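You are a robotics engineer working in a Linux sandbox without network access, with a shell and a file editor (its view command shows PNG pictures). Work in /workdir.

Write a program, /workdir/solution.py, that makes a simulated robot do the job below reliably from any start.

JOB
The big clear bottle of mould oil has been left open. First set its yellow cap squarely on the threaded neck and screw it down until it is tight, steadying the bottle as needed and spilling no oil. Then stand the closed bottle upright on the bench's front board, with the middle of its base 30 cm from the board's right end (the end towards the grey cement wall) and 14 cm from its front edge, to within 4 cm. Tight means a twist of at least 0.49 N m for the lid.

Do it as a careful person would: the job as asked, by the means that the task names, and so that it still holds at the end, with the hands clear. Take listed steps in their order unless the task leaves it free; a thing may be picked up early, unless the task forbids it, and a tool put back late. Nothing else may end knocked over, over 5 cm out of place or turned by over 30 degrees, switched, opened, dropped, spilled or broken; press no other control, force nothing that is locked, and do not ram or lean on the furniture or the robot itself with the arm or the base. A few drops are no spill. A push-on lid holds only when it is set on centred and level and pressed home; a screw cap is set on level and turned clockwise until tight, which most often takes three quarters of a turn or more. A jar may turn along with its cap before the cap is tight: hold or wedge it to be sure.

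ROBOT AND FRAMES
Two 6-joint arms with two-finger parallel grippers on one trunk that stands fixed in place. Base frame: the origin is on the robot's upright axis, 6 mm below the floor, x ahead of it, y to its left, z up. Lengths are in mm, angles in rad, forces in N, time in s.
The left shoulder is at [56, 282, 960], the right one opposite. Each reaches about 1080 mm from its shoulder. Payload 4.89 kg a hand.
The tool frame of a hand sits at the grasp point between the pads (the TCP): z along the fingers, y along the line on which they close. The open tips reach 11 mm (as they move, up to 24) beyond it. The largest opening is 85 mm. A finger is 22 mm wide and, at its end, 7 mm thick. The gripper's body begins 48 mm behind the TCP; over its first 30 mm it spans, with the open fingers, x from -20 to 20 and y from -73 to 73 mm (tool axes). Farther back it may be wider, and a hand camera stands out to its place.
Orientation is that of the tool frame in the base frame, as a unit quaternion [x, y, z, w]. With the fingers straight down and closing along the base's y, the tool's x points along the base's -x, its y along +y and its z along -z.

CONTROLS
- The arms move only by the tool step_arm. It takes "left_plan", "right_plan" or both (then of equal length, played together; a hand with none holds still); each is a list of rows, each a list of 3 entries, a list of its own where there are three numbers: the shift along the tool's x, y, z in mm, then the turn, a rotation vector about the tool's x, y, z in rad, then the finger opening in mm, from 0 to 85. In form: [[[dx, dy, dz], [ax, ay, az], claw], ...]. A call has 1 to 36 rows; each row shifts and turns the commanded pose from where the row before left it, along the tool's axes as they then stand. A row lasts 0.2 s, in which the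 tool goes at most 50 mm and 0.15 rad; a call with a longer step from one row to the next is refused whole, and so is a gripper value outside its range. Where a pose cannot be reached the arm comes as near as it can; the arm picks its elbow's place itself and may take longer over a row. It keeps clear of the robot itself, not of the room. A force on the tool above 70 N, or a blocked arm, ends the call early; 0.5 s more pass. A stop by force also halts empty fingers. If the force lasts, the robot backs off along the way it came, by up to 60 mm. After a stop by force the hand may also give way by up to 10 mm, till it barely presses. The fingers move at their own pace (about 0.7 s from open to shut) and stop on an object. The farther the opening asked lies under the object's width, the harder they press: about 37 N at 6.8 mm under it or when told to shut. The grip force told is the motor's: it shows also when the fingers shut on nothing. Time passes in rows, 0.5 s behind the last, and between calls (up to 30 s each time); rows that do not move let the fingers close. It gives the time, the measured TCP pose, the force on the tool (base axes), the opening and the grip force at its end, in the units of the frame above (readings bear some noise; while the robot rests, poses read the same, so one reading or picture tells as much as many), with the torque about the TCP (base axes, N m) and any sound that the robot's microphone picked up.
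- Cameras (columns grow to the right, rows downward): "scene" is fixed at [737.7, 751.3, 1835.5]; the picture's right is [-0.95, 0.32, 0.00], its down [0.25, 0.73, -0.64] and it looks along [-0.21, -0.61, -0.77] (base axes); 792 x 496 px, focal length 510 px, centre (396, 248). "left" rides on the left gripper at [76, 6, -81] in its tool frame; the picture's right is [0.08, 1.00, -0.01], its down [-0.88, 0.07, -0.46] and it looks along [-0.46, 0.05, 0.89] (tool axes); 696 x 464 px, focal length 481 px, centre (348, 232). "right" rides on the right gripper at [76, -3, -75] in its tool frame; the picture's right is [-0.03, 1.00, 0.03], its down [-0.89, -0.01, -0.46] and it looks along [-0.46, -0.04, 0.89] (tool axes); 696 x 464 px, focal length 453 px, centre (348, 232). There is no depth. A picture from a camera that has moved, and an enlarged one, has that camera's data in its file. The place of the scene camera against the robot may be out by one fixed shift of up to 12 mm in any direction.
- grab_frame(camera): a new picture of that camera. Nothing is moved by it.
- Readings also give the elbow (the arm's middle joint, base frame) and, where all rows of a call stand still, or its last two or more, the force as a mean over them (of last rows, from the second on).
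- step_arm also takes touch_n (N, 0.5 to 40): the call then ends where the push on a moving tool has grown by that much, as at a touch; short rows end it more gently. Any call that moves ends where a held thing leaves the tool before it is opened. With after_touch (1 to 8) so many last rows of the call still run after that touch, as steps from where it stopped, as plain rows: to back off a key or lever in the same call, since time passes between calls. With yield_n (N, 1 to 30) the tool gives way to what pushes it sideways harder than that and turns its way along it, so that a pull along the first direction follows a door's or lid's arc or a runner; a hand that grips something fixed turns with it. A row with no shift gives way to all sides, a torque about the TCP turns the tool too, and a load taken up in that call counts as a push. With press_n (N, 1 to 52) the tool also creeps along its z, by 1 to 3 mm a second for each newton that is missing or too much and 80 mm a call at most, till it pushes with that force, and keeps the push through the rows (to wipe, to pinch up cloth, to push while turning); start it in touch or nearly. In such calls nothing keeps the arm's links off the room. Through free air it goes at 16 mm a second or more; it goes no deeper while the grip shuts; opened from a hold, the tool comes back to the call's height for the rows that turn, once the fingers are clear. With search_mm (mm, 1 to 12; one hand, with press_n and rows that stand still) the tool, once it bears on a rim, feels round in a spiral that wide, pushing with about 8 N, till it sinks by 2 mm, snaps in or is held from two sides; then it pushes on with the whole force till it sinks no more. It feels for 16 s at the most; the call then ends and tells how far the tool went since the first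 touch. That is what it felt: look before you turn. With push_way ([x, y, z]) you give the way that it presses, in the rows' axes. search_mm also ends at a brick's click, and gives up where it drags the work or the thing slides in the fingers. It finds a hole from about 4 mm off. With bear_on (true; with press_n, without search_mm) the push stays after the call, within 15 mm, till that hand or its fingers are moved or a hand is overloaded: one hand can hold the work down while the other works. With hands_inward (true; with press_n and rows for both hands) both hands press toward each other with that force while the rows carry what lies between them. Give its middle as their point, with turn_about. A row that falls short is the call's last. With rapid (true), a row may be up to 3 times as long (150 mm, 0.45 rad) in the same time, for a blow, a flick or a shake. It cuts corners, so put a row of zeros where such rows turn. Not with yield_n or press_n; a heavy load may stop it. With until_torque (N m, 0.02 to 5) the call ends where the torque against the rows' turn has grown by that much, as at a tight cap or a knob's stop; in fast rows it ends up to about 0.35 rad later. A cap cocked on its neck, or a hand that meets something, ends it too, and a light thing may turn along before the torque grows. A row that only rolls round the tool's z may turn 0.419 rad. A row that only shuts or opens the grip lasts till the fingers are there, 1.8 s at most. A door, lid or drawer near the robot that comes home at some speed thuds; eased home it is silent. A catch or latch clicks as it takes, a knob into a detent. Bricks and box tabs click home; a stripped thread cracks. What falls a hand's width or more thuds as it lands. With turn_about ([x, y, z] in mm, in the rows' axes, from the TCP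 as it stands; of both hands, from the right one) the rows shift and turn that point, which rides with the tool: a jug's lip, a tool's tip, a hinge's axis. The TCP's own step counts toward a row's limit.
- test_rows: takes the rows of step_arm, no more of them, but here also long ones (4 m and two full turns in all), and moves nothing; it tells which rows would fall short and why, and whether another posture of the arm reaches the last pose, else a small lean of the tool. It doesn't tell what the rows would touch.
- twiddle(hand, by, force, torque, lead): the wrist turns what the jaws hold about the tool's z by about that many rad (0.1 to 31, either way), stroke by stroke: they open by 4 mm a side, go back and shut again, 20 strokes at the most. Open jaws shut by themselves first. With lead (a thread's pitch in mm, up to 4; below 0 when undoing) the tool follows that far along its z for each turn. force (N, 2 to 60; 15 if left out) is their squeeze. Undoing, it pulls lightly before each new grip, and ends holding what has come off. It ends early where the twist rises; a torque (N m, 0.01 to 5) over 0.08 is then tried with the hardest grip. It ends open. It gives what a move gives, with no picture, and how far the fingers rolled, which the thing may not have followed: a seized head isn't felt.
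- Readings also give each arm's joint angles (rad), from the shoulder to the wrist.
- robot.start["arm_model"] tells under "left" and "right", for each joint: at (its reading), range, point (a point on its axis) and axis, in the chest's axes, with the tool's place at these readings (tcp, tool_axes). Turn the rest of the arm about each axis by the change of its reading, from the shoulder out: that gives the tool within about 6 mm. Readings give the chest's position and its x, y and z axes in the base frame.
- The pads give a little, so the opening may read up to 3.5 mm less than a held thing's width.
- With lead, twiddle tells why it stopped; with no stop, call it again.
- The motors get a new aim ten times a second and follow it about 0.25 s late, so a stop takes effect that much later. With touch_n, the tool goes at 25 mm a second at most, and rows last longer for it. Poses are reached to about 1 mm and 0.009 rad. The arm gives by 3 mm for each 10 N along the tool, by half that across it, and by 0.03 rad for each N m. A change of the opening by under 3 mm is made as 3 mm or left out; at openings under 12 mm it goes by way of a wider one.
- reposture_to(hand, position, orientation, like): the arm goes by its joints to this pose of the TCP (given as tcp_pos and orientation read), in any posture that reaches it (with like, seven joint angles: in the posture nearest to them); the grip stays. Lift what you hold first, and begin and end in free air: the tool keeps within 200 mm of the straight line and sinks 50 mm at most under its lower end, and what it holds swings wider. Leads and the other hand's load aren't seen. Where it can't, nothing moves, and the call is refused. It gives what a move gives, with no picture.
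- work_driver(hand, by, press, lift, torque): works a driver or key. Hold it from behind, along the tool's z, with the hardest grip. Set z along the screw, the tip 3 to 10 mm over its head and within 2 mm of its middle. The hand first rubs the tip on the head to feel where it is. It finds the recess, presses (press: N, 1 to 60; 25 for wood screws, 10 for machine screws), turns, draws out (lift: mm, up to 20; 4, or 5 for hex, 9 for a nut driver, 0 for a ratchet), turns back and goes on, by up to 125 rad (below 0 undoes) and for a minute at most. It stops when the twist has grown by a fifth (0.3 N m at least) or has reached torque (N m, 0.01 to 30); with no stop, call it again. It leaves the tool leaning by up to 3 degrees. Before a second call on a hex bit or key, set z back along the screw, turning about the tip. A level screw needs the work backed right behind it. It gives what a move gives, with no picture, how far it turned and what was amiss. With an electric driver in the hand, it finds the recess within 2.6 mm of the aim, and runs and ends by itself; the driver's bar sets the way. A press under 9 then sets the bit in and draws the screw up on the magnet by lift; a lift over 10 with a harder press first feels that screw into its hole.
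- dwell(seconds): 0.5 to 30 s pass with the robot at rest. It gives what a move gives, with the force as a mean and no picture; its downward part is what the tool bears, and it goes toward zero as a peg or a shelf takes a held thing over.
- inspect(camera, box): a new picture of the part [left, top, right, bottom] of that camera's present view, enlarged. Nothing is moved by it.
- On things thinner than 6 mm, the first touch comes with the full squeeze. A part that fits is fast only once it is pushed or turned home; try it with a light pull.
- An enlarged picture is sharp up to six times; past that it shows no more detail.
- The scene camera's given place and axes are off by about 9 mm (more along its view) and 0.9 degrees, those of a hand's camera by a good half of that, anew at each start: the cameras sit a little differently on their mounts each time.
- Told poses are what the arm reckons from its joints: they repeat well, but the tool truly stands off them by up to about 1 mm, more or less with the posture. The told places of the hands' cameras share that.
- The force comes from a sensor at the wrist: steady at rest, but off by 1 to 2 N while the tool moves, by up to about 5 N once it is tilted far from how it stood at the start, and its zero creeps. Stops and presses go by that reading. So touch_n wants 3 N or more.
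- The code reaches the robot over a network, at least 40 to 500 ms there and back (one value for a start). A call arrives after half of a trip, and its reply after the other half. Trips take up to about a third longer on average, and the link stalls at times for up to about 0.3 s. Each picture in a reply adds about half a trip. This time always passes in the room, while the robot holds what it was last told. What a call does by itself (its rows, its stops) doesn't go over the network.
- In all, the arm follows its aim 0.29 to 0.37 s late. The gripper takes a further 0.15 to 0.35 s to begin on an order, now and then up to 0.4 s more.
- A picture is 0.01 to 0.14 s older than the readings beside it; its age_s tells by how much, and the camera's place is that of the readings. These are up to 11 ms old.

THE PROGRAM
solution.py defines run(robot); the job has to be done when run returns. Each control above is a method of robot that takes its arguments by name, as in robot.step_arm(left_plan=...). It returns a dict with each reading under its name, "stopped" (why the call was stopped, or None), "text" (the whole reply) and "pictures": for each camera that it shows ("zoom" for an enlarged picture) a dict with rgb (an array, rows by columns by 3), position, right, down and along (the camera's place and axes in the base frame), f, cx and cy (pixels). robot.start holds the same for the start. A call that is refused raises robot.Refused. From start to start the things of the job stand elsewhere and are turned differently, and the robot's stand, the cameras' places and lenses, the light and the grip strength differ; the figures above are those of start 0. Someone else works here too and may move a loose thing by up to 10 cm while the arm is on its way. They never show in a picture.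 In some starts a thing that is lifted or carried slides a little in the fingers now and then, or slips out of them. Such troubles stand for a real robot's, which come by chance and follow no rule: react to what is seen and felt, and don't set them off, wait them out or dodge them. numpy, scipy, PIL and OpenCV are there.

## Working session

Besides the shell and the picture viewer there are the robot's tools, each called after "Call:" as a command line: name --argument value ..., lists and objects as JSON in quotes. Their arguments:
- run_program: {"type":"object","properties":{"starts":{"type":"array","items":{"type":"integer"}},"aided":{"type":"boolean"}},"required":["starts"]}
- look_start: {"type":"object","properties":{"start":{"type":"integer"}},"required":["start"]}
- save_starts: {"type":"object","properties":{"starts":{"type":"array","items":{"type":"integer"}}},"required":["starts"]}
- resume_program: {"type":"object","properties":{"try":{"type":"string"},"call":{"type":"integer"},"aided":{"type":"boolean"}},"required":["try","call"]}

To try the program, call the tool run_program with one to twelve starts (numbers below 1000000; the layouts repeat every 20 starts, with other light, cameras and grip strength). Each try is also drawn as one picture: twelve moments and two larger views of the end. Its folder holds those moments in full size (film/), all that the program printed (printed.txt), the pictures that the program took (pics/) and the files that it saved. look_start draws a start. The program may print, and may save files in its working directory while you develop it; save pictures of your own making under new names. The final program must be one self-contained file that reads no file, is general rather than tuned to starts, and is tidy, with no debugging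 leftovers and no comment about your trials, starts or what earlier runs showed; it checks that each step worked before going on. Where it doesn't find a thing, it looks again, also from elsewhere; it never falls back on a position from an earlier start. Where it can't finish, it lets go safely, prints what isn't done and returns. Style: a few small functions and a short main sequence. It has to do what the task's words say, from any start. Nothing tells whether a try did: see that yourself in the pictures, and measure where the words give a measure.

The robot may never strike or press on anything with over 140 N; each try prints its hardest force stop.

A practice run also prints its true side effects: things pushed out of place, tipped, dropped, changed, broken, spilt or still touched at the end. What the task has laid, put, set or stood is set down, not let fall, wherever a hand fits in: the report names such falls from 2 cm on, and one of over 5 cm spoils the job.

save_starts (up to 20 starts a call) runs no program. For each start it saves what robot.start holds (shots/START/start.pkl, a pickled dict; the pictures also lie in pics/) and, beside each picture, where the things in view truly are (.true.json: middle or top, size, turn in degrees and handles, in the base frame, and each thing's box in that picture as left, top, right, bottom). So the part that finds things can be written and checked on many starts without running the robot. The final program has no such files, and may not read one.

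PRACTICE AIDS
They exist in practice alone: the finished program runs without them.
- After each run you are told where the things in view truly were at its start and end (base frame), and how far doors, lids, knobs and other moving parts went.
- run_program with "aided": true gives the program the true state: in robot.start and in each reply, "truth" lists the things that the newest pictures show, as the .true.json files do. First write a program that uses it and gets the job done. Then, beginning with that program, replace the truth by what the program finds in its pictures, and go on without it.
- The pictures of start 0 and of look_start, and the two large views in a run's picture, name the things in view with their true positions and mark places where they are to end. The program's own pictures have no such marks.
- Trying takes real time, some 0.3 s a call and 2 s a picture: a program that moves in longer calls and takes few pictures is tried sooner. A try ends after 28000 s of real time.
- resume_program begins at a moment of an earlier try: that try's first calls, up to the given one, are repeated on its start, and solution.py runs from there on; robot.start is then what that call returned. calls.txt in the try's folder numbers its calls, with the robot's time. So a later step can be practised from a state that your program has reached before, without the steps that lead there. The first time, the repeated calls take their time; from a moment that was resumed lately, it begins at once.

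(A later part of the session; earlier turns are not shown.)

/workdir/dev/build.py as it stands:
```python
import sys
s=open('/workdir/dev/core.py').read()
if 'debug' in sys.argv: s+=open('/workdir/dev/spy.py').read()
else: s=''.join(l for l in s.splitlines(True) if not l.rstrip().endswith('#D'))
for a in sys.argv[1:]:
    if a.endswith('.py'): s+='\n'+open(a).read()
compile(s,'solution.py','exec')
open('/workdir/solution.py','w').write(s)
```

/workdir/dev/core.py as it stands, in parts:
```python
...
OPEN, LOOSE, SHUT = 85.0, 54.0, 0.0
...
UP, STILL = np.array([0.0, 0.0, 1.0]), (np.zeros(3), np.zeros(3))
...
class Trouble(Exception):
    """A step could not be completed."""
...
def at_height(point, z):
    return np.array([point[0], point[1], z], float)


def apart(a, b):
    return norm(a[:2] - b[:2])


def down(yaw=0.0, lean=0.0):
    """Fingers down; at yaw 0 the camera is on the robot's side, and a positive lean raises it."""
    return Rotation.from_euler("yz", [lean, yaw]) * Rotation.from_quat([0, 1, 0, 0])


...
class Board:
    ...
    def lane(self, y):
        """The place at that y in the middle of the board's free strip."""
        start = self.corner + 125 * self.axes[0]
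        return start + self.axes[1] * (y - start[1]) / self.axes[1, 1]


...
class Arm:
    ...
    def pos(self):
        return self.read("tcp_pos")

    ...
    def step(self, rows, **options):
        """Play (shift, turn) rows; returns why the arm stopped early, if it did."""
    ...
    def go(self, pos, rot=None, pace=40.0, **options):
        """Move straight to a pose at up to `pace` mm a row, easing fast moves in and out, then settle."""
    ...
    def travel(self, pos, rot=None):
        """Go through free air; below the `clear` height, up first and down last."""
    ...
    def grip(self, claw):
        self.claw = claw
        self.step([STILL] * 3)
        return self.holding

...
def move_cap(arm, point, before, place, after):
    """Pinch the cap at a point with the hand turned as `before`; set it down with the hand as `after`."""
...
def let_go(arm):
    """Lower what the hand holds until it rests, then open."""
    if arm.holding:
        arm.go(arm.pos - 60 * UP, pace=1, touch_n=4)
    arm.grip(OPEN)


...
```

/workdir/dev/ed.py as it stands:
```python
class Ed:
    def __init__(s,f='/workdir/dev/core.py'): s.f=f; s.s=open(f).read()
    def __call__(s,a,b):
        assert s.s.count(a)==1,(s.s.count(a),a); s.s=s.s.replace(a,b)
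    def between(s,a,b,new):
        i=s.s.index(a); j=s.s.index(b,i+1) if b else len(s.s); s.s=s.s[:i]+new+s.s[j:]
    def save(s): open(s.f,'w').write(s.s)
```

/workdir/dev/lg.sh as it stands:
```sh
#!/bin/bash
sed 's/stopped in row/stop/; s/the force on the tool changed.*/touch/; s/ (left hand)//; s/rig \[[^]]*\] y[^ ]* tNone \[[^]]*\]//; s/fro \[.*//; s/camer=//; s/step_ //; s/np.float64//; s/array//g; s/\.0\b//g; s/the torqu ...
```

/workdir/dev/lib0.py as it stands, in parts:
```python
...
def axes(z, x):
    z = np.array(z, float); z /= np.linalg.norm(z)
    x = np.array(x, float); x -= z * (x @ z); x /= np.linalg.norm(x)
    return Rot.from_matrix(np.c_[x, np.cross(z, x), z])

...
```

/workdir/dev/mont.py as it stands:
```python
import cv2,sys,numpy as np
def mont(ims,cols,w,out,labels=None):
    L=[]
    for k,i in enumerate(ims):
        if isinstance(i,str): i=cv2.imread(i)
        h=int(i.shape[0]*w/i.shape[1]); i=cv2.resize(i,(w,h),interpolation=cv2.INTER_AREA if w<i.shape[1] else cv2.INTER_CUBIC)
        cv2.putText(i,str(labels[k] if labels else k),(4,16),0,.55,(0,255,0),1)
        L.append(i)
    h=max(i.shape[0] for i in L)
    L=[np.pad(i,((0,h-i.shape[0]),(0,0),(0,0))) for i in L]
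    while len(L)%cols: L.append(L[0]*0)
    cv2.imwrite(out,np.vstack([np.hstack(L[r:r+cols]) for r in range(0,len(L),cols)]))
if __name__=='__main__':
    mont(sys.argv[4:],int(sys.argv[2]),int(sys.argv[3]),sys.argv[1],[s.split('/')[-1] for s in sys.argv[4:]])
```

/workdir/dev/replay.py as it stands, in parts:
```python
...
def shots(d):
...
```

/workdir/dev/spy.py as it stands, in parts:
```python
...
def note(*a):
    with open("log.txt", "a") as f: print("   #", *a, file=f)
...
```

Call:
run_program --starts '[0,1,3,8,9,13]' --aided true

```text
start 0: the program ran to its end; ended at 373 s after 135 calls; force stops 0; side effects: none; picture: runs/018_start0/film.png
truly, at the start (base frame, mm): oil bottle middle [658.0, 486.0, 954.0], turned -85.0 degrees; right of the front board top [666.0, -445.0, 806.0], turned -88.0 degrees
truly, at the end (base frame, mm): oil bottle middle [657.0, 485.0, 954.0], turned -92.0 degrees; right of the front board top [666.0, -445.0, 806.0], turned -88.0 degrees; lid middle [657.0, 485.0, 1098.0], turned 123.0 degrees
Not done: the cap is not tight and the bottle is not at its place, because TEST OK: seated.

start 1: the program ran to its end; ended at 290 s after 122 calls; force stops 0; side effects: none; picture: runs/018_start1/film.png
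truly, at the start (base frame, mm): oil bottle middle [592.0, 595.0, 959.0], turned -174.0 degrees; right of the front board top [647.0, -399.0, 809.0], turned -86.0 degrees
truly, at the end (base frame, mm): oil bottle middle [593.0, 595.0, 959.0], turned -179.0 degrees; right of the front board top [647.0, -399.0, 809.0], turned -86.0 degrees; lid middle [593.0, 595.0, 1107.0], turned 72.0 degrees
Not done: the cap is not tight and the bottle is not at its place, because TEST OK: seated.

start 3: the program ran to its end; ended at 361 s after 138 calls; force stops 0; side effects: none; picture: runs/018_start3/film.png
truly, at the start (base frame, mm): oil bottle middle [689.0, 474.0, 943.0], turned 11.0 degrees; right of the front board top [591.0, -470.0, 790.0], turned -96.0 degrees
truly, at the end (base frame, mm): oil bottle middle [690.0, 474.0, 943.0], turned 7.0 degrees; right of the front board top [591.0, -470.0, 790.0], turned -96.0 degrees; lid middle [690.0, 474.0, 1093.0], turned 68.0 degrees
Not done: the cap is not tight and the bottle is not at its place, because TEST OK: seated.

start 8: the program ran to its end; ended at 310 s after 127 calls; force stops 0; side effects: none; picture: runs/018_start8/film.png
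truly, at the start (base frame, mm): oil bottle middle [633.0, 377.0, 962.0], turned 69.0 degrees; right of the front board top [662.0, -479.0, 809.0], turned -90.0 degrees
truly, at the end (base frame, mm): oil bottle middle [633.0, 376.0, 962.0], turned 62.0 degrees; right of the front board top [662.0, -479.0, 809.0], turned -90.0 degrees; lid middle [633.0, 376.0, 1112.0], turned 113.0 degrees
Not done: the cap is not tight and the bottle is not at its place, because TEST OK: seated.

start 9: the program ran to its end; ended at 435 s after 165 calls; force stops 0; side effects: none; picture: runs/018_start9/film.png
truly, at the start (base frame, mm): oil bottle middle [718.0, 483.0, 926.0], turned 178.0 degrees; right of the front board top [656.0, -478.0, 777.0], turned -94.0 degrees
truly, at the end (base frame, mm): oil bottle middle [719.0, 481.0, 926.0], turned 175.0 degrees; right of the front board top [656.0, -478.0, 777.0], turned -94.0 degrees; lid middle [719.0, 481.0, 1071.0], turned 102.0 degrees
Not done: the cap is not tight and the bottle is not at its place, because TEST OK: seated.

start 13: the program ran to its end; ended at 361 s after 142 calls; force stops 0; side effects: none; picture: runs/018_start13/film.png
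truly, at the start (base frame, mm): oil bottle middle [530.0, 510.0, 922.0], turned -5.0 degrees; right of the front board top [658.0, -396.0, 777.0], turned -85.0 degrees
truly, at the end (base frame, mm): oil bottle middle [531.0, 511.0, 922.0], turned -10.0 degrees; right of the front board top [658.0, -396.0, 777.0], turned -85.0 degrees; lid middle [531.0, 511.0, 1065.0], turned 107.0 degrees
Not done: the cap is not tight and the bottle is not at its place, because TEST OK: seated.
```

```bash
cd /workdir && cat > dev/rec.sh <<'E'
#!/bin/bash
for d in /workdir/runs/$1_start*; do echo -n "${d##*_}: "; sed -n '/DEVDROP\|left the tool/,$p' $d/log.txt | grep -o "lid \[[^]]*\] y[^ ]* t[0-9]*\|FETCH\|LYING\|UPTURNED\|HOLLOW [0-9.]*\|SEAT\|RETRY\|left the tool\|heard: [a-z]*\|reach[^|]*" | sed 's/ y[^ ]*//; s/\.0\]/]/; s/lid //' | uniq | tr '\n' ' '; echo; done
E
bash dev/rec.sh 018; bash dev/lg.sh 018_start9 150 | sed -n '/DEVDROP/,/HOLLOW 1/p' | head -90
```

```text
start0: [667,313,817] t180 RETRY FETCH reach,approached as far as the arm can: row 10 (row 10: joint 3 at its end (1 is at the shou HOLLOW 2.18 UPTURNED reach,approached as far as the arm can: row 7 (row 7: joint 3 at its end (1 is at the should reach,approached as far as the arm can: row 2 (row 2: joint 3 at its end (1 is at the should [618,125,826] t90 LYING reach,approached as far as the arm can: row 8 (row 8: joint 3 at its end (1 is at the should reach,approached as far as the arm can: row 2 (row 2: joint 3 at its end (1 is at the should [626,126,817] t0 HOLLOW 1.02 [626,126,817] t0 [658,486,1177] t0 SEAT 
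start1: RETRY [547,305,819] t0 HOLLOW 1.02 [547,305,819] t0 left the tool RETRY [601,337,819] t0 HOLLOW 1.02 [601,337,819] t0 [591,595,1191] t1 SEAT 
start13: [655,334,787] t180 RETRY FETCH HOLLOW 2.17 UPTURNED reach,approached as far as the arm can: row 4 (row 4: joint 3 at its end (1 is at the should [613,145,796] t90 LYING reach,approached as far as the arm can: row 4 (row 4: joint 3 at its end (1 is at the should [636,144,787] t0 HOLLOW 1.02 [636,144,787] t0 [530,510,1145] t0 SEAT [529,511,1145] t0 SEAT 
start3: [702,301,801] t180 RETRY FETCH reach,approached as far as the arm can: row 10 (row 10: joint 3 at its end (1 is at the shou [635,113,801] t180 HOLLOW 2.35 UPTURNED reach,approached as far as the arm can: row 6 (row 6: joint 3 at its end (1 is at the should reach,approached as far as the arm can: row 3 (row 3: joint 3 at its end (1 is at the should [630,102,811] t90 LYING reach,approached as far as the arm can: row 6 (row 6: joint 3 at its end (1 is at the should reach,approached as far as the arm can: row 3 (row 3: joint 3 at its end (1 is at the should [640,113,801] t0 HOLLOW 1.08 [640,113,801] t0 [689,474,1170] t0 SEAT 
start8: RETRY [673,89,820] t180 HOLLOW 2.24 UPTURNED reach,approached as far as the arm can: row 3 (row 3: joint 3 at its end (1 is at the should [624,18,830] t90 LYING reach,approached as far as the arm can: row 2 (row 2: joint 3 at its end (1 is at the should reach,approached as far as the arm can: row 3 (row 3: joint 3 at its end (1 is at the should [639,18,820] t0 HOLLOW 1.03 [639,18,820] t0 [633,378,1190] t0 SEAT [632,377,1191] t0 SEAT 
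start9: [604,306,787] t180 RETRY [604,306,787] t180 FETCH HOLLOW 2.24 UPTURNED reach,approached as far as the arm can: row 17 (row 17: joint 3 at its end (1 is at the shou reach,approached as far as the arm can: row 2 (row 2: joint 3 at its end (1 is at the should reach,approached as far as the arm can: row 3 (row 3: joint 3 at its end (1 is at the should [645,115,787] t180 HOLLOW 2.04 UPTURNED reach,approached as far as the arm can: row 1 (row 1: joint 3 at its end (1 is at the should reach,approached as far as the arm can: row 2 (row 2: joint 3 at its end (1 is at the should reach,approached as far as the arm can: row 3 (row 3: joint 3 at its end (1 is at the should [677,127,797] t90 LYING reach,approached as far as the arm can: row 2 (row 2: joint 3 at its end (1 is at the should reach,approached as far as the arm can: row 3 (row 3: joint 3 at its end (1 is at the should [700,130,787] t0 HOLLOW 1.05 [700,130,787] t0 [718,483,1149] t0 SEAT [718,482,1149] t0 SEAT [717,482,1150] t1 SEAT 
   # DEVDROP
47 l t113.7 n13 [702.3,307.6,1161.7] z[ 0. -0.] q-0.03 F[-0.2,0.5,0.3] T0 w0/27.4  
48 l t116.6 n10 [717.6,482.3,1162.8] z[-0.  0.] q-0.30 F[-0.3,0.3,0.5] T0 w0/27.2  
49 l t119 n3 [717.6,482.3,1162.8] z[-0.  0.] q-0.30 F[-0.3,0.2,0.5] T0 w84.8/0  
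50 grab_ left oil [718,483,926] y178 t0 [777,1075]  lid [604,306,787] y-77 t180 [777,797]
   # cands []
   # RETRY CAP
51 l t122.5 n3 [717.6,482.3,1162.8] z[-0.  0.] q-0.30 F[-0.3,0.4,0.5] T0.01 w84.8/0.1  
52 l t124.1 n4 [717.6,482.5,1166.7] z[ 0. -0.] q-0.30 F[-0.1,0.4,0.1] T-0.02 w84.8/0  
53 l t129 n20 [520.1,100.2,1166.2] z[-0. -0.] q0.36 F[-0.2,0.8,0.5] T0 w84.8/0.1  
54 grab_ left oil [718,483,926] y178 t0 [777,1075]  lid [604,306,787] y-77 t180 [777,797]
   # cands [('cap', ([612.9, 318. , 759.7]), '', (0.94))]
   # FETCH
55 l t135.8 n28 [563.8,243.7,1167.5] z[0.44 0.69] q-1.77 F[1.3,1.1,1.6] T0.08 w84.8/0  
56 l t139.9 n16 [563.6,245.6,841.5] z[0.44 0.69] q-1.77 F[1.2,1.2,2] T0.06 w84.8/0.1  
57 l t145.1 n22 [597.8,295.7,799.1] z[0.44 0.69] q-1.96 F[1.3,1,1.9] T0.09 w84.8/0 touch=5 
58 l t147.3 n3 [597.9,295.7,799.1] z[0.44 0.69] q-1.96 F[1.3,1.2,2.1] T0.08 w39.2/38.5  
59 l t149.8 n8 [597.5,295.4,828.9] z[0.45 0.69] q-1.98 F[1,1.3,1.4] T0.02 w39.2/38.5  
60 l t151.4 n4 [597,295,855.9] z[0.44 0.69] q-1.96 F[1.3,1.2,1.7] T0.08 w39.2/38.7  
61 l t154.4 n11 [682.4,113.4,855.4] z[0.44 0.69] q-1.60 F[0.7,1.5,1.7] T-0.03 w39.2/38.7  
62 l t161.4 n34 [681.9,113,799] z[0.44 0.69] q-1.61 F[1.5,1.2,3.1] T0.07 w39.2/38.5 touch=4 stop 32: touch
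63 l t163.7 n3 [681.8,113,798.9] z[0.44 0.69] q-1.61 F[1.3,1,2.2] T0.08 w84.8/0.1  
64 l t167 n12 [651.1,64.5,859.1] z[0.44 0.69] q-1.47 F[1.1,1.4,1.8] T0.02 w84.8/0  
65 l t170.8 n15 [649.2,64.5,1166.5] z[0.44 0.69] q-1.45 F[1.2,1.3,1.7] T0.05 w84.8/0  
66 l t177.2 n28 [520.7,100,1167] z[ 0.   -0.01] q0.36 F[0,0.3,0.7] T0 w84.8/0.1  
67 grab_ left 
   # cands [('cap', ([700.6, 125.8, 760.1]), '', (0.92))]
68 l t180.4 n10 [687,124.4,1166] z[-0.01  0.  ] q0.24 F[-0.6,0.6,0.8] T0.01 w84.8/0.1  
69 l t184.1 n14 [688.6,124.3,893.3] z[ 0. -0.] q0.24 F[0,0.5,0.6] T0.02 w84.8/0  
70 grab_ left 
   # cands [('cap', ([687.9, 123.4, 786.2]), '', (0.97))]
   # HOLLOW 2.24
   # UPTURNED
71 l t187.3 n10 [636.9,123.3,894] z[0.57 0.  ] q0.29 F[0.1,0.5,1.8] T-0.03 w84.8/0.1  
72 l t189.1 n5 [636.4,123.3,867.2] z[0.57 0.  ] q0.29 F[-0.2,0.5,2.1] T0 w84.8/0.1  
73 l t194.5 n23 [679.7,123.5,804.8] z[ 0.57 -0.  ] q0.26 F[-0.2,0.2,2.1] T0.01 w84.8/0 touch=5 
74 l t197.5 n3 [679.6,123.5,804.9] z[ 0.57 -0.  ] q0.26 F[-0.1,0.1,2.3] T0 w38.4/38.5  
75 l t199.9 n8 [679.6,123.6,834.9] z[0.57 0.  ] q0.26 F[-0.3,0.4,1.3] T-0.02 w38.4/38.8  
76 l t201.5 n4 [679.5,123.5,855.3] z[0.57 0.  ] q0.26 F[-0.5,0.3,1.4] T-0.04 w38.4/38.3  
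77 l t206.5 n20 [696.6,123.7,855.4] z[-0.79  0.  ] q0.12 F[-1.1,0.3,-1.9] T0.04 w38.4/38.7  
78 l t210.7 n34 [695.2,123.5,824.2] z[-0.8 -0. ] q0.12 F[-1.1,-0.1,-1.7] T0 w38.4/38.6 touch=4 left hand out of reach,approached as far as the arm can
79 l t213.2 n3 [695.1,123.7,824.3] z[-0.81 -0.  ] q0.12 F[-1.2,0.2,-1.8] T0.03 w85.3/0.1  
80 l t214.4 n12 [695.8,124.4,826.2] z[-0.81 -0.  ] q0.12 F[-1.1,0.7,-2] T0.08 w85.3/0.1  left hand out of reach,approached as far as the arm can: row 
81 l t215.8 n16 [694.3,124.4,847.6] z[-0.8 -0. ] q0.12 F[-1.1,0.5,-2.2] T0.03 w85.3/0.1  left hand out of reach,approached as far as the arm can: row 
82 l t220.1 n17 [519.9,99.5,1166.4] z[-0. -0.] q0.37 F[-0.2,0.5,0.1] T0.01 w85.3/0  
83 grab_ left oil [718,483,926] y178 t0 [777,1075]  lid [645,115,787] y-53 t180 [777,797]
   # cands [('cap', ([656.6, 117.2, 754.8]), '', (0.88))]
84 l t222.9 n8 [643.4,115.8,1167] z[0.   0.01] q0.28 F[-0.7,0.2,0.6] T0 w85.3/0  
85 l t226.5 n14 [643.5,115.7,893] z[ 0. -0.] q0.27 F[-0.3,0.4,1.1] T0.01 w85.3/0.1  
86 grab_ left oil [718,483,926] y178 t0 [777,1075]  lid [645,115,787] y-53 t180 [777,797] 
   # cands [('cap', ([643.5, 114.7, 786.2]), '', (0.97))]
   # HOLLOW 2.04
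   # UPTURNED
87 l t229.7 n10 [591.8,115,894] z[ 0.57 -0.  ] q0.32 F[0.2,0.7,1.9] T-0.05 w85.3/0  
88 l t231.5 n5 [592.2,114.5,865.9] z[ 0.57 -0.  ] q0.32 F[-0.3,0.5,2.1] T0 w85.3/0  
89 l t236.8 n22 [634.6,114.9,805.3] z[0.58 0.  ] q0.29 F[-0.2,0.6,2.1] T-0.01 w85.3/0 touch=5 
90 l t239 n3 [634.5,114.9,805.4] z[0.58 0.  ] q0.29 F[-0.1,0.7,2.2] T-0.01 w38.8/39.2  
91 l t241.4 n8 [634.4,114.8,835.7] z[0.58 0.  ] q0.29 F[-0.2,0.7,1.5] T-0.04 w38.8/39  
92 l t243.1 n4 [634.3,114.8,855.7] z[ 0.57 -0.  ] q0.30 F[-0.3,0.5,1.2] T-0.02 w38.8/39.1  
93 l t248.1 n20 [694.7,123.4,854.6] z[-0.8  -0.01] q0.12 F[-0.8,0.3,-1.7] T0.05 w38.8/38.7  
94 l t249.1 n4 [694.7,123.4,854.6] z[-0.8  -0.01] q0.12 F[-0.9,0.6,-1.7] T0.08 w38.8/38.9  left hand out of reach,approached as far as the arm can: ro
95 l t255.3 n34 [694.6,124.3,805.9] z[-0.81  0.01] q0.12 F[-0.5,0.4,-0.9] T0.06 w38.8/39.1 touch=4 stop 28: touch
96 l t257.5 n3 [694.8,124.2,805.9] z[-0.81  0.  ] q0.11 F[-1.2,0.5,-2.1] T0.06 w84.8/0.1  
97 l t258.7 n12 [695.2,124.7,808] z[-0.81  0.  ] q0.11 F[-1.3,0.6,-2] T0.06 w84.8/0.1  left hand out of reach,approached as far as the arm can: row 2 
98 l t260.1 n17 [693.3,125.3,838.8] z[-0.81  0.  ] q0.11 F[-1,0.6,-2.2] T0.07 w84.8/0  left hand out of reach,approached as far as the arm can: row 3 
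99 l t264.4 n17 [520.1,98.5,1166.8] z[-0.  0.] q0.37 F[-0.2,0.6,0.2] T-0.02 w84.8/0.1  
100 grab_ left oil [718,483,926] y178 t0 [777,1075]  lid [677,127,797] y-90 t90 [770,823]
   # cands [('cap', ([687.9, 129.6, 772. ]), ([ 0.4,  0.6, -0.7]), (0.83))]
101 l t269.1 n10 [681.8,129,1166.4] z[-0.  0.] q0.24 F[-0.7,0.8,0.6] T0 w84.8/0.1  
102 l t272.8 n14 [682.4,128,893.6] z[0.01 0.  ] q0.24 F[-0.9,0.4,0.6] T0.01 w84.8/0  
103 grab_ left oil [718,483,926] y178 t0 [777,1075]  lid [677,127,797] y-90 t90 [770,823] 
   # cands [('cap', ([675.8, 127.3, 795.9]), ([ 1., -0., -0.]), (0.84))]
   # LYING [ 1.   -0.01 -0.  ]
104 l t276.5 n4 [676,127.1,894] z[-0.   -0.01] q0.23 F[-0.2,0.7,0.6] T0.01 w84.8/0.1  
105 l t278.1 n4 [675.6,128.2,883.5] z[-0.  0.] q0.23 F[-0.1,0.7,0.7] T-0.01 w84.8/0.1  
106 l t283.3 n22 [675.6,125.7,807.6] z[0. 0.] q0.23 F[-0.3,0.8,1.1] T0.02 w84.8/0 touch=5 
107 l t285.9 n3 [675.8,125.7,807.8] z[ 0. -0.] q0.24 F[-0.6,0.7,0.7] T0.02 w39.2/38  
108 l t288.3 n8 [675.3,125.6,837.7] z[ 0. -0.] q0.24 F[-0.4,0.7,0.1] T-0.01 w39.2/38.5  
109 l t290 n4 [675.5,125.6,855.4] z[-0.    0.01] q0.23 F[-0.4,0.7,0.2] T0.01 w39.2/38.3  
110 l t293.6 n14 [696.8,123.2,855] z[-0.79 -0.01] q0.12 F[-1.1,0.7,-1.7] T0.1 w39.2/38.2  
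111 l t300.1 n34 [695.1,123.8,803.6] z[-0.81  0.  ] q0.11 F[-1.5,1.3,-1] T0.08 w39.2/38.7 touch=4 stop 29: touch
112 l t302.1 n3 [695.2,123.6,803.5] z[-0.81  0.  ] q0.11 F[-1.3,1,-1.7] T0.11 w85.3/0.1  
113 l t303.4 n12 [696.1,124.1,805.2] z[-0.81  0.  ] q0.11 F[-1.3,1,-2.2] T0.12 w85.3/0.1  left hand out of reach,approached as far as the arm can: row
114 l t304.8 n17 [694.1,124.6,836.9] z[-0.81  0.  ] q0.11 F[-1.1,0.7,-2.1] T0.06 w85.3/0  left hand out of reach,approached as far as the arm can: row
115 l t309.2 n18 [520.1,100.5,1166.2] z[-0. -0.] q0.37 F[-0.5,0.8,0.2] T0.02 w85.3/0  
116 grab_ left oil [718,483,926] y178 t0 [777,1075]  lid [700,130,787] y-110 t0 [777,797]
   # cands [('cap', ([700.1, 130.1, 784.8]), '', (0.92))]
117 l t312.4 n10 [700.6,129.8,1166.8] z[0. 0.] q0.24 F[-0.7,0.4,0.3] T0 w85.3/0.1  
118 l t316.1 n14 [701.9,129.4,893.5] z[ 0. -0.] q0.23 F[-0.2,0.5,0.9] T0.01 w85.3/0  
119 grab_ left oil [718,483,926] y178 t0 [777,1075]  lid [700,130,787] y-110 t0 [777,797] 
```

```bash
cd /workdir && cat > /tmp/e3.py <<'E'
import sys; sys.path.insert(0,'/workdir/dev')
from ed import Ed
e=Ed()
e.between('def move_cap(','def ready_cap','''def move_cap(arm, point, before, place, after):
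    """Pinch the cap at a point with the hand turned as `before`; set it down with the hand as `after`."""
    arm.travel(point - 90 * before.apply(UP), before)
    arm.go(point - 14 * before.apply(UP), pace=4, touch_n=5)
    if arm.grip(SHUT):
        arm.go(arm.pos + 30 * UP, pace=10)
        arm.travel(place + 55 * UP - 14 * after.apply(UP), after)
    let_go(arm)
    arm.go(arm.pos + 60 * UP, pace=15)


''')
e('place, down(0, 0.96))\n        elif','place, down(0, 0.79))\n        elif')
e('down(0, -0.61), place, down(0, 0.96))','down(0, -0.7), place, down(0, 0.79))')
e.save()
E
python3 /tmp/e3.py && cat > dev/x_drop.py <<'E'
_bring = bring_cap
_state = {"n": 0}
def bring_cap(arm, bottle, board):
    _state["n"] += 1
    if _state["n"] > 1:
        return _bring(arm, bottle, board)
    rng = np.random.default_rng(int(abs(arm.mount.sum()) * 1e6))
    B = {(658,486):"neck",(592,595):"left",(689,474):"left",(633,377):"hover",(718,483):"near",(530,510):"side",(724,431):"side",(676,410):"mould",(652,428):"neck"}
    mode = B[min(B, key=lambda b: apart(np.array(b), bottle.pos))]
    low = arm.pos[2] + 25
    arm.go(at_height(arm.pos, low + 85))
    if mode in ("neck", "hover"):
        _bring(arm, bottle, board)
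        arm.go(bottle.pos + [rng.uniform(-3, 3), rng.uniform(-3, 3), 50 if mode == "neck" else 90])
    elif mode == "left":
        arm.travel(at_height(board.lane(bottle.pos[1] + 170), arm.clear))
        arm.go(at_height(arm.pos, low + 20))
    elif mode == "side":
        arm.go(at_height(board.lane(bottle.pos[1] - 110), low + 40), down(-1.57, 1.3))
        arm.go(arm.pos - 70 * UP, pace=2, touch_n=4)
    elif mode == "mould":
        arm.go(at_height(board.lane(bottle.pos[1] - 290) + 190 * board.axes[0], low + 60))
    else:
        arm.go(at_height(board.lane(bottle.pos[1] - 175), low + 85), down(0, 0.7))
    arm.grip(OPEN); arm.step([STILL] * 8)
    arm.go(at_height(arm.pos, arm.clear)); arm.go(arm.pos, down()); arm.grip(SHUT)
    note("DEVDROP", mode); print(mode)
def run_down(arm, bottle):
    raise Trouble("TEST OK: seated")
E
python3 dev/build.py debug dev/x_drop.py; sed -i 's/reach\[^|\]\*/out of reach/' dev/rec.sh
```

```text
(no output)
```

Call:
run_program --starts '[0,1,3,4,5,8,9,11,13]' --aided true

```text
start 0: the program ran to its end; ended at 431 s after 168 calls; force stops 0; side effects: none; picture: runs/019_start0/film.png
truly, at the start (base frame, mm): oil bottle middle [658.0, 486.0, 954.0], turned -85.0 degrees; right of the front board top [666.0, -445.0, 806.0], turned -88.0 degrees
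truly, at the end (base frame, mm): oil bottle middle [658.0, 487.0, 954.0], turned -98.0 degrees; right of the front board top [666.0, -445.0, 806.0], turned -88.0 degrees; lid middle [658.0, 487.0, 1098.0], turned 129.0 degrees
neck
Not done: the cap is not tight and the bottle is not at its place, because TEST OK: seated.

start 1: the program ran to its end; ended at 336 s after 124 calls; force stops 0; side effects: none; picture: runs/019_start1/film.png
truly, at the start (base frame, mm): oil bottle middle [592.0, 595.0, 959.0], turned -174.0 degrees; right of the front board top [647.0, -399.0, 809.0], turned -86.0 degrees
truly, at the end (base frame, mm): oil bottle middle [601.0, 0.0, 959.0], turned 177.0 degrees; right of the front board top [647.0, -399.0, 809.0], turned -86.0 degrees; lid middle [601.0, 0.0, 1106.0], turned 66.0 degrees
left
Not done: the cap is not tight and the bottle is not at its place, because TEST OK: seated.

start 3: the program ran to its end; ended at 316 s after 122 calls; force stops 0; side effects: none; picture: runs/019_start3/film.png
truly, at the start (base frame, mm): oil bottle middle [689.0, 474.0, 943.0], turned 11.0 degrees; right of the front board top [591.0, -470.0, 790.0], turned -96.0 degrees
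truly, at the end (base frame, mm): oil bottle middle [612.0, 0.0, 943.0], turned 8.0 degrees; right of the front board top [591.0, -470.0, 790.0], turned -96.0 degrees; lid middle [612.0, 0.0, 1092.0], turned 66.0 degrees
left
Not done: the cap is not tight and the bottle is not at its place, because TEST OK: seated.

start 4: the program ran to its end; ended at 216 s after 72 calls; force stops 0; side effects: none; picture: runs/019_start4/film.png
truly, at the start (base frame, mm): oil bottle middle [676.0, 410.0, 921.0], turned 138.0 degrees; right of the front board top [603.0, -424.0, 772.0], turned -93.0 degrees
truly, at the end (base frame, mm): oil bottle middle [676.0, 410.0, 921.0], turned 138.0 degrees; right of the front board top [603.0, -424.0, 772.0], turned -93.0 degrees
mould
Not done: the cap is not tight and the bottle is not at its place, because the cap was not found.

start 5: the program ran to its end; ended at 190 s after 74 calls; force stops 0; side effects: none; picture: runs/019_start5/film.png
truly, at the start (base frame, mm): oil bottle middle [652.0, 428.0, 937.0], turned -119.0 degrees; right of the front board top [587.0, -511.0, 792.0], turned -96.0 degrees; lid middle [635.0, 41.0, 802.0], turned -99.0 degrees
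truly, at the end (base frame, mm): oil bottle middle [653.0, 428.0, 937.0], turned -120.0 degrees; right of the front board top [587.0, -511.0, 792.0], turned -96.0 degrees; lid middle [653.0, 428.0, 1080.0], turned 102.0 degrees
neck
Not done: the cap is not tight and the bottle is not at its place, because TEST OK: seated.

start 8: the program ran to its end; ended at 181 s after 80 calls; force stops 0; side effects: oil bottle/cap on the floor; picture: runs/019_start8/film.png
truly, at the start (base frame, mm): oil bottle middle [633.0, 377.0, 962.0], turned 69.0 degrees; right of the front board top [662.0, -479.0, 809.0], turned -90.0 degrees
truly, at the end (base frame, mm): oil bottle middle [633.0, 377.0, 962.0], turned 69.0 degrees; right of the front board top [662.0, -479.0, 809.0], turned -90.0 degrees
hover
Not done: the cap is not tight and the bottle is not at its place, because the cap was not found.

start 9: the program ran to its end; ended at 389 s after 142 calls; force stops 0; side effects: none; picture: runs/019_start9/film.png
truly, at the start (base frame, mm): oil bottle middle [718.0, 483.0, 926.0], turned 178.0 degrees; right of the front board top [656.0, -478.0, 777.0], turned -94.0 degrees
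truly, at the end (base frame, mm): oil bottle middle [717.0, 481.0, 926.0], turned 173.0 degrees; right of the front board top [656.0, -478.0, 777.0], turned -94.0 degrees; lid middle [717.0, 481.0, 1071.0], turned 59.0 degrees
near
Not done: the cap is not tight and the bottle is not at its place, because TEST OK: seated.

start 11: the program ran to its end; ended at 327 s after 118 calls; force stops 0; side effects: none; picture: runs/019_start11/film.png
truly, at the start (base frame, mm): oil bottle middle [724.0, 431.0, 957.0], turned 63.0 degrees; right of the front board top [625.0, -539.0, 805.0], turned -97.0 degrees
truly, at the end (base frame, mm): oil bottle middle [725.0, 431.0, 957.0], turned 53.0 degrees; right of the front board top [625.0, -539.0, 805.0], turned -97.0 degrees; lid middle [725.0, 431.0, 1105.0], turned -37.0 degrees
side
Not done: the cap is not tight and the bottle is not at its place, because TEST OK: seated.

start 13: the program ran to its end; ended at 427 s after 154 calls; force stops 0; side effects: none; picture: runs/019_start13/film.png
truly, at the start (base frame, mm): oil bottle middle [530.0, 510.0, 922.0], turned -5.0 degrees; right of the front board top [658.0, -396.0, 777.0], turned -85.0 degrees
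truly, at the end (base frame, mm): oil bottle middle [532.0, 509.0, 922.0], turned -9.0 degrees; right of the front board top [658.0, -396.0, 777.0], turned -85.0 degrees; lid middle [532.0, 509.0, 1065.0], turned 59.0 degrees
side
Not done: the cap is not tight and the bottle is not at its place, because TEST OK: seated.
```

```bash
cd /workdir && bash dev/rec.sh 019
```

```text
start0: [658,482,1105] t20 [657,485,1182] t20 SEAT [657,485,1183] t20 SEAT [658,485,1183] t20 SEAT [658,486,1183] t20 SEAT [657,486,1183] t20 SEAT [658,486,1183] t20 SEAT [657,485,1183] t20 SEAT [658,485,1183] t20 SEAT [657,486,1183] t20 SEAT [658,485,1182] t20 SEAT RETRY [647,107,817] t0 HOLLOW 1.03 [647,107,817] t0 [657,486,1177] t1 SEAT [657,486,1177] t1 SEAT 
start1: [542,764,819] t0 RETRY [542,764,819] t0 HOLLOW 1.03 [542,764,819] t0 [603,0,1191] t0 SEAT [602,0,1188] t1 SEAT 
start11: [688,328,825] t90 RETRY FETCH [677,66,825] t90 LYING out of reach [704,60,816] t0 HOLLOW 1.07 [704,60,816] t0 [725,431,1183] t0 SEAT 
start13: [601,408,796] t90 RETRY FETCH [619,142,796] t90 LYING out of reach [627,138,787] t180 HOLLOW 2.21 UPTURNED out of reach [608,139,796] t90 LYING out of reach [636,143,787] t0 HOLLOW 1.02 [636,143,787] t0 [530,510,1144] t1 SEAT 
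start3: [682,645,801] t0 RETRY [682,645,801] t0 HOLLOW 1.04 [682,645,801] t0 [614,0,1170] t0 SEAT 
start4: heard: thud left the tool RETRY [523,167,782] t180 
start5: [655,426,1086] t22 [649,428,1164] t22 SEAT [649,428,1159] t18 SEAT 
start8: RETRY out of reach 
start9: RETRY FETCH out of reach HOLLOW 2.31 UPTURNED out of reach [691,117,797] t90 LYING out of reach [722,116,787] t0 HOLLOW 1.06 [722,116,787] t0 [718,483,1152] t1 SEAT [717,482,1150] t1 SEAT 
```

```bash
cd /workdir && bash dev/lg.sh 019_start4 150 | sed -n '/^35 /,$p' | head -70; echo; bash dev/lg.sh 019_start0 150 | sed -n '/DEVDROP/,$p' | head -32;  bash dev/lg.sh 019_start0 150 | grep lean;  bash dev/lg.sh 019_start5 150 | grep 'lean\|SEAT'; bash dev/lg.sh 019_start13 110 | grep -B2 "left hand out" | head -8
```

```text
35 l t96.8 n3 [624.6,117.1,843.9] z[-0.  0.] q0.28 F[0.3,0.2,-0.4] T0 w54.4/0.1  
36 l t100.6 n14 [623.6,116.8,799.8] z[-0.  0.] q0.28 F[-0.1,0.1,0.4] T0.02 w54.4/0 touch=4 
37 l t103.2 n27 [623.7,116.8,791.8] z[-0.  0.] q0.28 F[-0.4,0.1,0.8] T0.02 w54.4/0 touch=4 stop 8: touch
38 l t105 n4 [623.8,117,794.8] z[ 0.   -0.01] q0.28 F[-0.1,0.1,-0.2] T0.01 w54.4/0.1  
39 grab_ left oil [676,410,921] y138 t0 [772,1070]  lid [624,117,782] y-91 t0 [772,792] 
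   # cands [('cap', ([623.4, 116.9, 775.3]), '', (0.87))]
   # calib [ 7.2 -2.1 -5.8  0.7  0.7 -1.6] [623.5 116.9 781.2  20. ] [0.26 0.21 0.19 0.22 0.31 0.37 0.35 0.42 0.4 ]
40 l t107.8 n3 [623.8,117,794.9] z[ 0.   -0.01] q0.28 F[0.1,-0.1,0.3] T0 w39.6/35.5  
41 l t110.3 n8 [623.2,116.4,904.9] z[0.01 0.01] q0.29 F[-0.3,0.4,-0.5] T0 w39.6/35.9  
42 l t112 n10 [703.2,114,892.8] z[-0.01  0.  ] q0.25 F[-0.6,0.1,-0.3] T0.01 w0/27.6  heard: thud | stop 4: the held thing left the tool; the commanded
43 l t114.5 n3 [703.3,113.9,893.1] z[-0.01  0.  ] q0.25 F[-0.7,0.5,-0.2] T0.01 w84.8/0.1  
44 l t117.1 n8 [703.3,113.9,893] z[-0.01  0.  ] q0.25 F[-0.7,0.3,0] T0.01 w84.8/0  
45 l t120.7 n13 [703.6,113.9,1151.5] z[ 0. -0.] q0.25 F[-0.2,0.2,-0.6] T-0.01 w84.8/0  
46 l t122.5 n4 [703.5,113.9,1151.5] z[ 0. -0.] q0.25 F[-0.3,-0.1,-0.8] T-0.02 w84.8/0.1  
47 l t125.1 n3 [703.5,113.9,1151.5] z[ 0. -0.] q0.25 F[-0.3,0.2,-0.5] T-0.02 w0/26.9  
   # DEVDROP mould
48 l t129.1 n15 [677.1,409.7,1159.4] z[0.   0.01] q-0.20 F[-0.3,0,0.1] T0.01 w0/27.1  
49 l t131.7 n3 [677,409.7,1159.4] z[0.   0.01] q-0.20 F[-0.3,0,-0.1] T0 w85.2/0.1  
50 grab_ left oil [676,410,921] y138 t0 [772,1070] 
   # cands [('cap', ([ 861. ,  191.8, 1052.3]), ([0.7, 0.2, 0.7]), (0.09))]
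   # RETRY CAP
51 l t137 n3 [677,409.7,1159.4] z[0.   0.01] q-0.20 F[-0.3,0.2,0.1] T0.01 w85.2/0  
52 l t141.4 n17 [519.9,100.3,1152] z[-0. -0.] q0.36 F[0.1,0.5,-0.2] T0 w85.2/0.2  
53 grab_ left oil [676,410,921] y138 t0 [772,1070]  lid [523,167,782] y-131 t180 [772,792]
   # cands [('cap', ([528.7, 172.7, 747.8]), ([-0.1, -0.2,  1. ]), (0.38))]
54 l t148.4 n13 [520,350.3,1151.9] z[-0. -0.] q-0.14 F[-0.1,-0.1,-0.5] T0.01 w85.2/0  
55 grab_ left oil [676,410,921] y138 t0 [772,1070]  lid [523,167,782] y-131 t180 [772,792]
   # cands [('cap', ([519.8, 171.2, 792.1]), ([-0.2,  0.4,  0.9]), (0.32))]
56 l t154.9 n13 [519.9,599.6,1152.5] z[0.   0.01] q-0.65 F[-0.2,-0.1,0] T0 w85.2/0  
57 grab_ left oil [676,410,921] y138 t0 [772,1070] 
   # cands [('cap', ([732.3, 834.7, 818.9]), ([ 0.4,  0.8, -0.5]), (0.08))]
58 l t166.5 n33 [520.8,-200.4,1154.2] z[ 0. -0.] q0.76 F[-0.1,0.2,0] T-0.01 w85.2/0.1  
59 grab_ left oil [676,410,921] y138 t0 [772,1070] 
   # cands []
60 l t175.6 n36 [518.9,778,1149.2] z[ 0. -0.] q-0.90 F[0.1,0,0.3] T0.01 w85.2/0.1  
61 l t177.4 n4 [519.7,779.6,1149.1] z[ 0. -0.] q-0.90 F[0.2,-0.4,0.1] T0.01 w85.2/0.1  
62 grab_ left oil [676,410,921] y138 t0 [772,1070] 
   # cands [('cap', ([494.1, 468.7, 726.5]), ([ 1.,  0., -0.]), (0.28))]
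63 l t184.5 n12 [659.5,600.1,1151.6] z[ 0. -0.] q-0.51 F[-0.3,0.1,0] T-0.01 w85.2/0  
64 grab_ left oil [676,410,921] y138 t0 [772,1070] 
   # cands []
65 l t191.5 n13 [660.6,350.7,1151.9] z[ 0. -0.] q-0.11 F[-0.4,0.2,0.1] T-0.01 w85.2/0.1  
66 grab_ left oil [676,410,921] y138 t0 [772,1070]  
   # cands [('cap', ([1246.3,  555.2,  725.6]), ([-0.2,  1. , -0. ]), (0.38))]
67 l t199 n13 [660.2,99.5,1150.7] z[0. 0.] q0.29 F[-0.2,0.3,0.2] T0.01 w85.2/0.1  
68 grab_ left oil [676,410,921] y138 t0 [772,1070]  lid [523,167,782] y-131 t180 [772,792] 
   # cands [('cap', ([762.2, -60.3, 721.6]), ([1. , 0.3, 0.1]), (0.22))]
69 r t204.5 n3 [489.4,-539.7,1211.4] z[0. 0.] q-0.58 F[0.1,0,0.5] T0.01 w85.2/0  
70 r t209.5 n20 [489.2,-539.7,1291.4] z[0. 0.] q-0.58 F[-0.1,-0.1,0.2] T-0.02 w85.2/0 touch=15 
71 l t211.1 n3 [660.2,99.6,1150.7] z[0. 0.] q0.29 F[-0.1,0.2,0.2] T0 w85.2/0  
72 l t216.1 n20 [660.4,99.6,1231.1] z[0. 0.] q0.29 F[0.1,0.4,-0.2] T-0.01 w85.2/0 touch=15 

   # DEVDROP neck
52 l t131.5 n4 [658.1,485.8,1197.4] z[-0.01 -0.  ] q-0.34 F[-0.4,-0.4,0.3] T-0.01 w0/26.6  
53 l t133.2 n4 [658,485.7,1190.3] z[0. 0.] q-0.33 F[-0.5,0.3,0.6] T0 w0/26.7  
54 l t135.7 n3 [658,485.7,1190.3] z[0. 0.] q-0.33 F[-0.4,0.6,0.9] T0 w85.2/0.1  
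55 grab_ left oil [658,486,954] y-85 t0 [806,1102]  lid [658,482,1105] y-84 t20 [1087,1123]
   # cands [('cap', ([ 658.3,  482.4, 1103.2]), ([-0.7,  0.3,  0.6]), (0.65))]
56 l t144.1 n23 [657.9,482,1112.5] z[0. 0.] q-0.33 F[-0.4,0.7,1.3] T-0.01 w85.2/0 touch=4 
57 l t146.8 n3 [657.9,482.1,1112.7] z[0. 0.] q-0.33 F[-0.4,1,1.3] T0 w43.2/37.1  
58 l t150.9 n16 [658,482.2,1136.9] z[-0.01 -0.  ] q-0.33 F[-1.4,0.1,0.3] T-0.02 w43.2/36.1  
59 l t152.8 n5 [657.9,482,1190.8] z[0. 0.] q-0.33 F[-0.9,0.9,0] T-0.03 w43.2/36.7  
60 l t154.5 n4 [657.8,485.1,1189.5] z[0. 0.] q-0.33 F[-1.1,-0.2,0.5] T-0.01 w43.2/36.7  
61 grab_ left oil [658,486,954] y-85 t0 [806,1102]  lid [657,485,1182] y-84 t20 [1164,1200]
   # cands [('ring', ([ 658.3,  485.9, 1079.8]), '', (0.97))]
   # lean [ -2.6 -19.7] 0.81 0.52 [  2.3   1.1 -11.4]
   # cands [('cap', ([ 657.8,  485.3, 1181.1]), ([-0. , -0.3,  0.9]), (0.81))]
62 l t159.7 n15 [658.8,488.7,1130.1] z[-0.05 -0.34] q-0.48 F[0.2,1.4,2] T-0.03 w43.2/36.6 touch=3 
   # hover [ 0.1  0.2 12.2]
63 l t161.1 n8 [658.8,488.8,1129.7] z[-0.05 -0.34] q-0.48 F[-0.2,1.3,2.4] T-0.02 w43.2/36 touch=3 stop 3: touch
   # SEAT [0 0] lip [-0.4  3.5 17.5] at [ 0.1  0.3 11.8]
64 l t163.7 n9 [658.4,489,1139.7] z[-0.05 -0.34] q-0.49 F[-0.2,2,1.1] T-0.02 w43.2/36.5  
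65 l t165.6 n5 [658.5,488.8,1190] z[-0.04 -0.33] q-0.49 F[0.2,1.2,1.3] T-0.06 w43.2/36.9  
66 l t167.9 n7 [657.7,485.6,1190.6] z[-0. -0.] q-0.33 F[-0.5,0.5,0.9] T0 w43.2/36.3  
67 grab_ left oil [658,486,954] y-85 t0 [806,1102]  lid [657,485,1183] y-83 t20 [1165,1200]
   # cands [('ring', ([ 658. ,  485.6, 1080.3]), '', (0.94))]
   # lean [ -2.3 -19.4] 0.77 0.53 [  2.5   0.5 -11.9]
   # cands [('cap', ([ 657.7,  485.4, 1182.1]), ([-0. , -0.3,  0.9]), (0.77))]
68 l t173.4 n16 [658.8,488.9,1129.6] z[-0.04 -0.33] q-0.48 F[0.2,1.5,2.3] T-0.04 w43.2/36.4 touch=3 
   # hover [ 0.4  0.5 11.8]
69 l t174.7 n8 [658.5,488.6,1129.5] z[-0.04 -0.33] q-0.48 F[-0.4,1.9,2.4] T0.01 w43.2/36.5 touch=3 stop 3: touch
   # SEAT [0 0] lip [-0.4  3.2 17.6] at [ 0.1  0.2 11.7]
70 l t177.4 n9 [658.3,488.6,1139.3] z[-0.04 -0.33] q-0.48 F[0,1.3,1.6] T-0.05 w43.2/36.4  
71 l t179.3 n5 [658.4,488.7,1190.6] z[-0.04 -0.34] q-0.49 F[0.5,1.2,1.4] T-0.06 w43.2/37  
   # lean [ -2.6 -19.7] 0.81 0.52 [  2.3   1.1 -11.4]
   # lean [ -2.3 -19.4] 0.77 0.53 [  2.5   0.5 -11.9]
   # lean [ -2.5 -18.6] 0.79 0.51 [  2.2   0.6 -11.6]
   # lean [ -3.1 -20.7] 0.78 0.55 [  2.1   0.6 -12.1]
   # lean [ -3.  -19.4] 0.79 0.59 [  2.7   0.1 -12.9]
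   # lean [ -2.5 -18.4] 0.8 0.44 [ 1.   1.3 -9.6]
   # lean [ -2.7 -19.3] 0.82 0.55 [  2.9   0.1 -13. ]
   # lean [ -2.7 -18.7] 0.79 0.47 [  1.5   1.3 -10.9]
   # lean [ -2.3 -18.7] 0.78 0.57 [  1.6   1.2 -11. ]
   # lean [-17.4  -2.7] 0.51 0.64 [-8.1  1.4  9.8]
   # lean [ 0.9 -0.6] 0.83 0.86 [  0.6   0.3 -14.5]
   # lean [ 0.8 -0.6] 0.87 0.87 [  0.8   0.4 -14.6]
   # lean [ 17.6 -14.4] 0.76 0.54 [-1.1 -1.  -7.8]
   # SEAT [0 0] lip [ 6.2  2.1 15.4] at [-0.8  0.  13.2]
   # lean [ 9.8 -0.1] 0.67 0.56 [-5.3 -0.1 -6.2]
   # SEAT [0 0] lip [ 5.9 -0.  18.3] at [-0.2 -0.1 -5.5]
80 l t228.6 n3 [623.3,149.5,808.7] z[-0.71 -0.  ] q0.13 F[-3,0.3,3.1] T0.03 w85.2/0.1  
81 l t231.3 n10 [623.2,149.8,868.4] z[-0.72 -0.  ] q0.13 F[-2.7,-0.2,2.4] T-0.02 w85.2/0.1  
82 l t234 n14 [621.1,150.8,1144.4] z[-0.71 -0.  ] q0.12 F[-3.5,-0.1,2] T-0.01 w85.2/0.1  left hand out of reac
--
96 l t275.2 n3 [623.3,150.1,807.3] z[-0.71 -0.  ] q0.13 F[-2.9,-0.2,2.9] T-0.04 w85.2/0.1  
97 l t277.9 n10 [623.2,149.8,867.2] z[-0.71  0.  ] q0.12 F[-3.1,-0.5,2] T-0.05 w85.2/0.1  
98 l t280.8 n15 [622.2,149.5,1142.5] z[-0.71 -0.  ] q0.13 F[-3.8,1.2,2.2] T0.13 w85.2/0  left hand out of reac
--
```

```bash
cd /workdir/dev && python3 - <<'E'
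from replay import *
S=shots('019_start4'); A=[s['file'] for s in S[-8:-6]]
S0=[s for s in shots('019_start0') if any('lean' in n for n in s['notes'])]
S5=[s for s in shots('019_start5') if any('lean' in n for n in s['notes'])]
mont(A+[S0[0]['file'],S5[0]['file']],2,600,'a.png')
E
```

```text
(no output)
```

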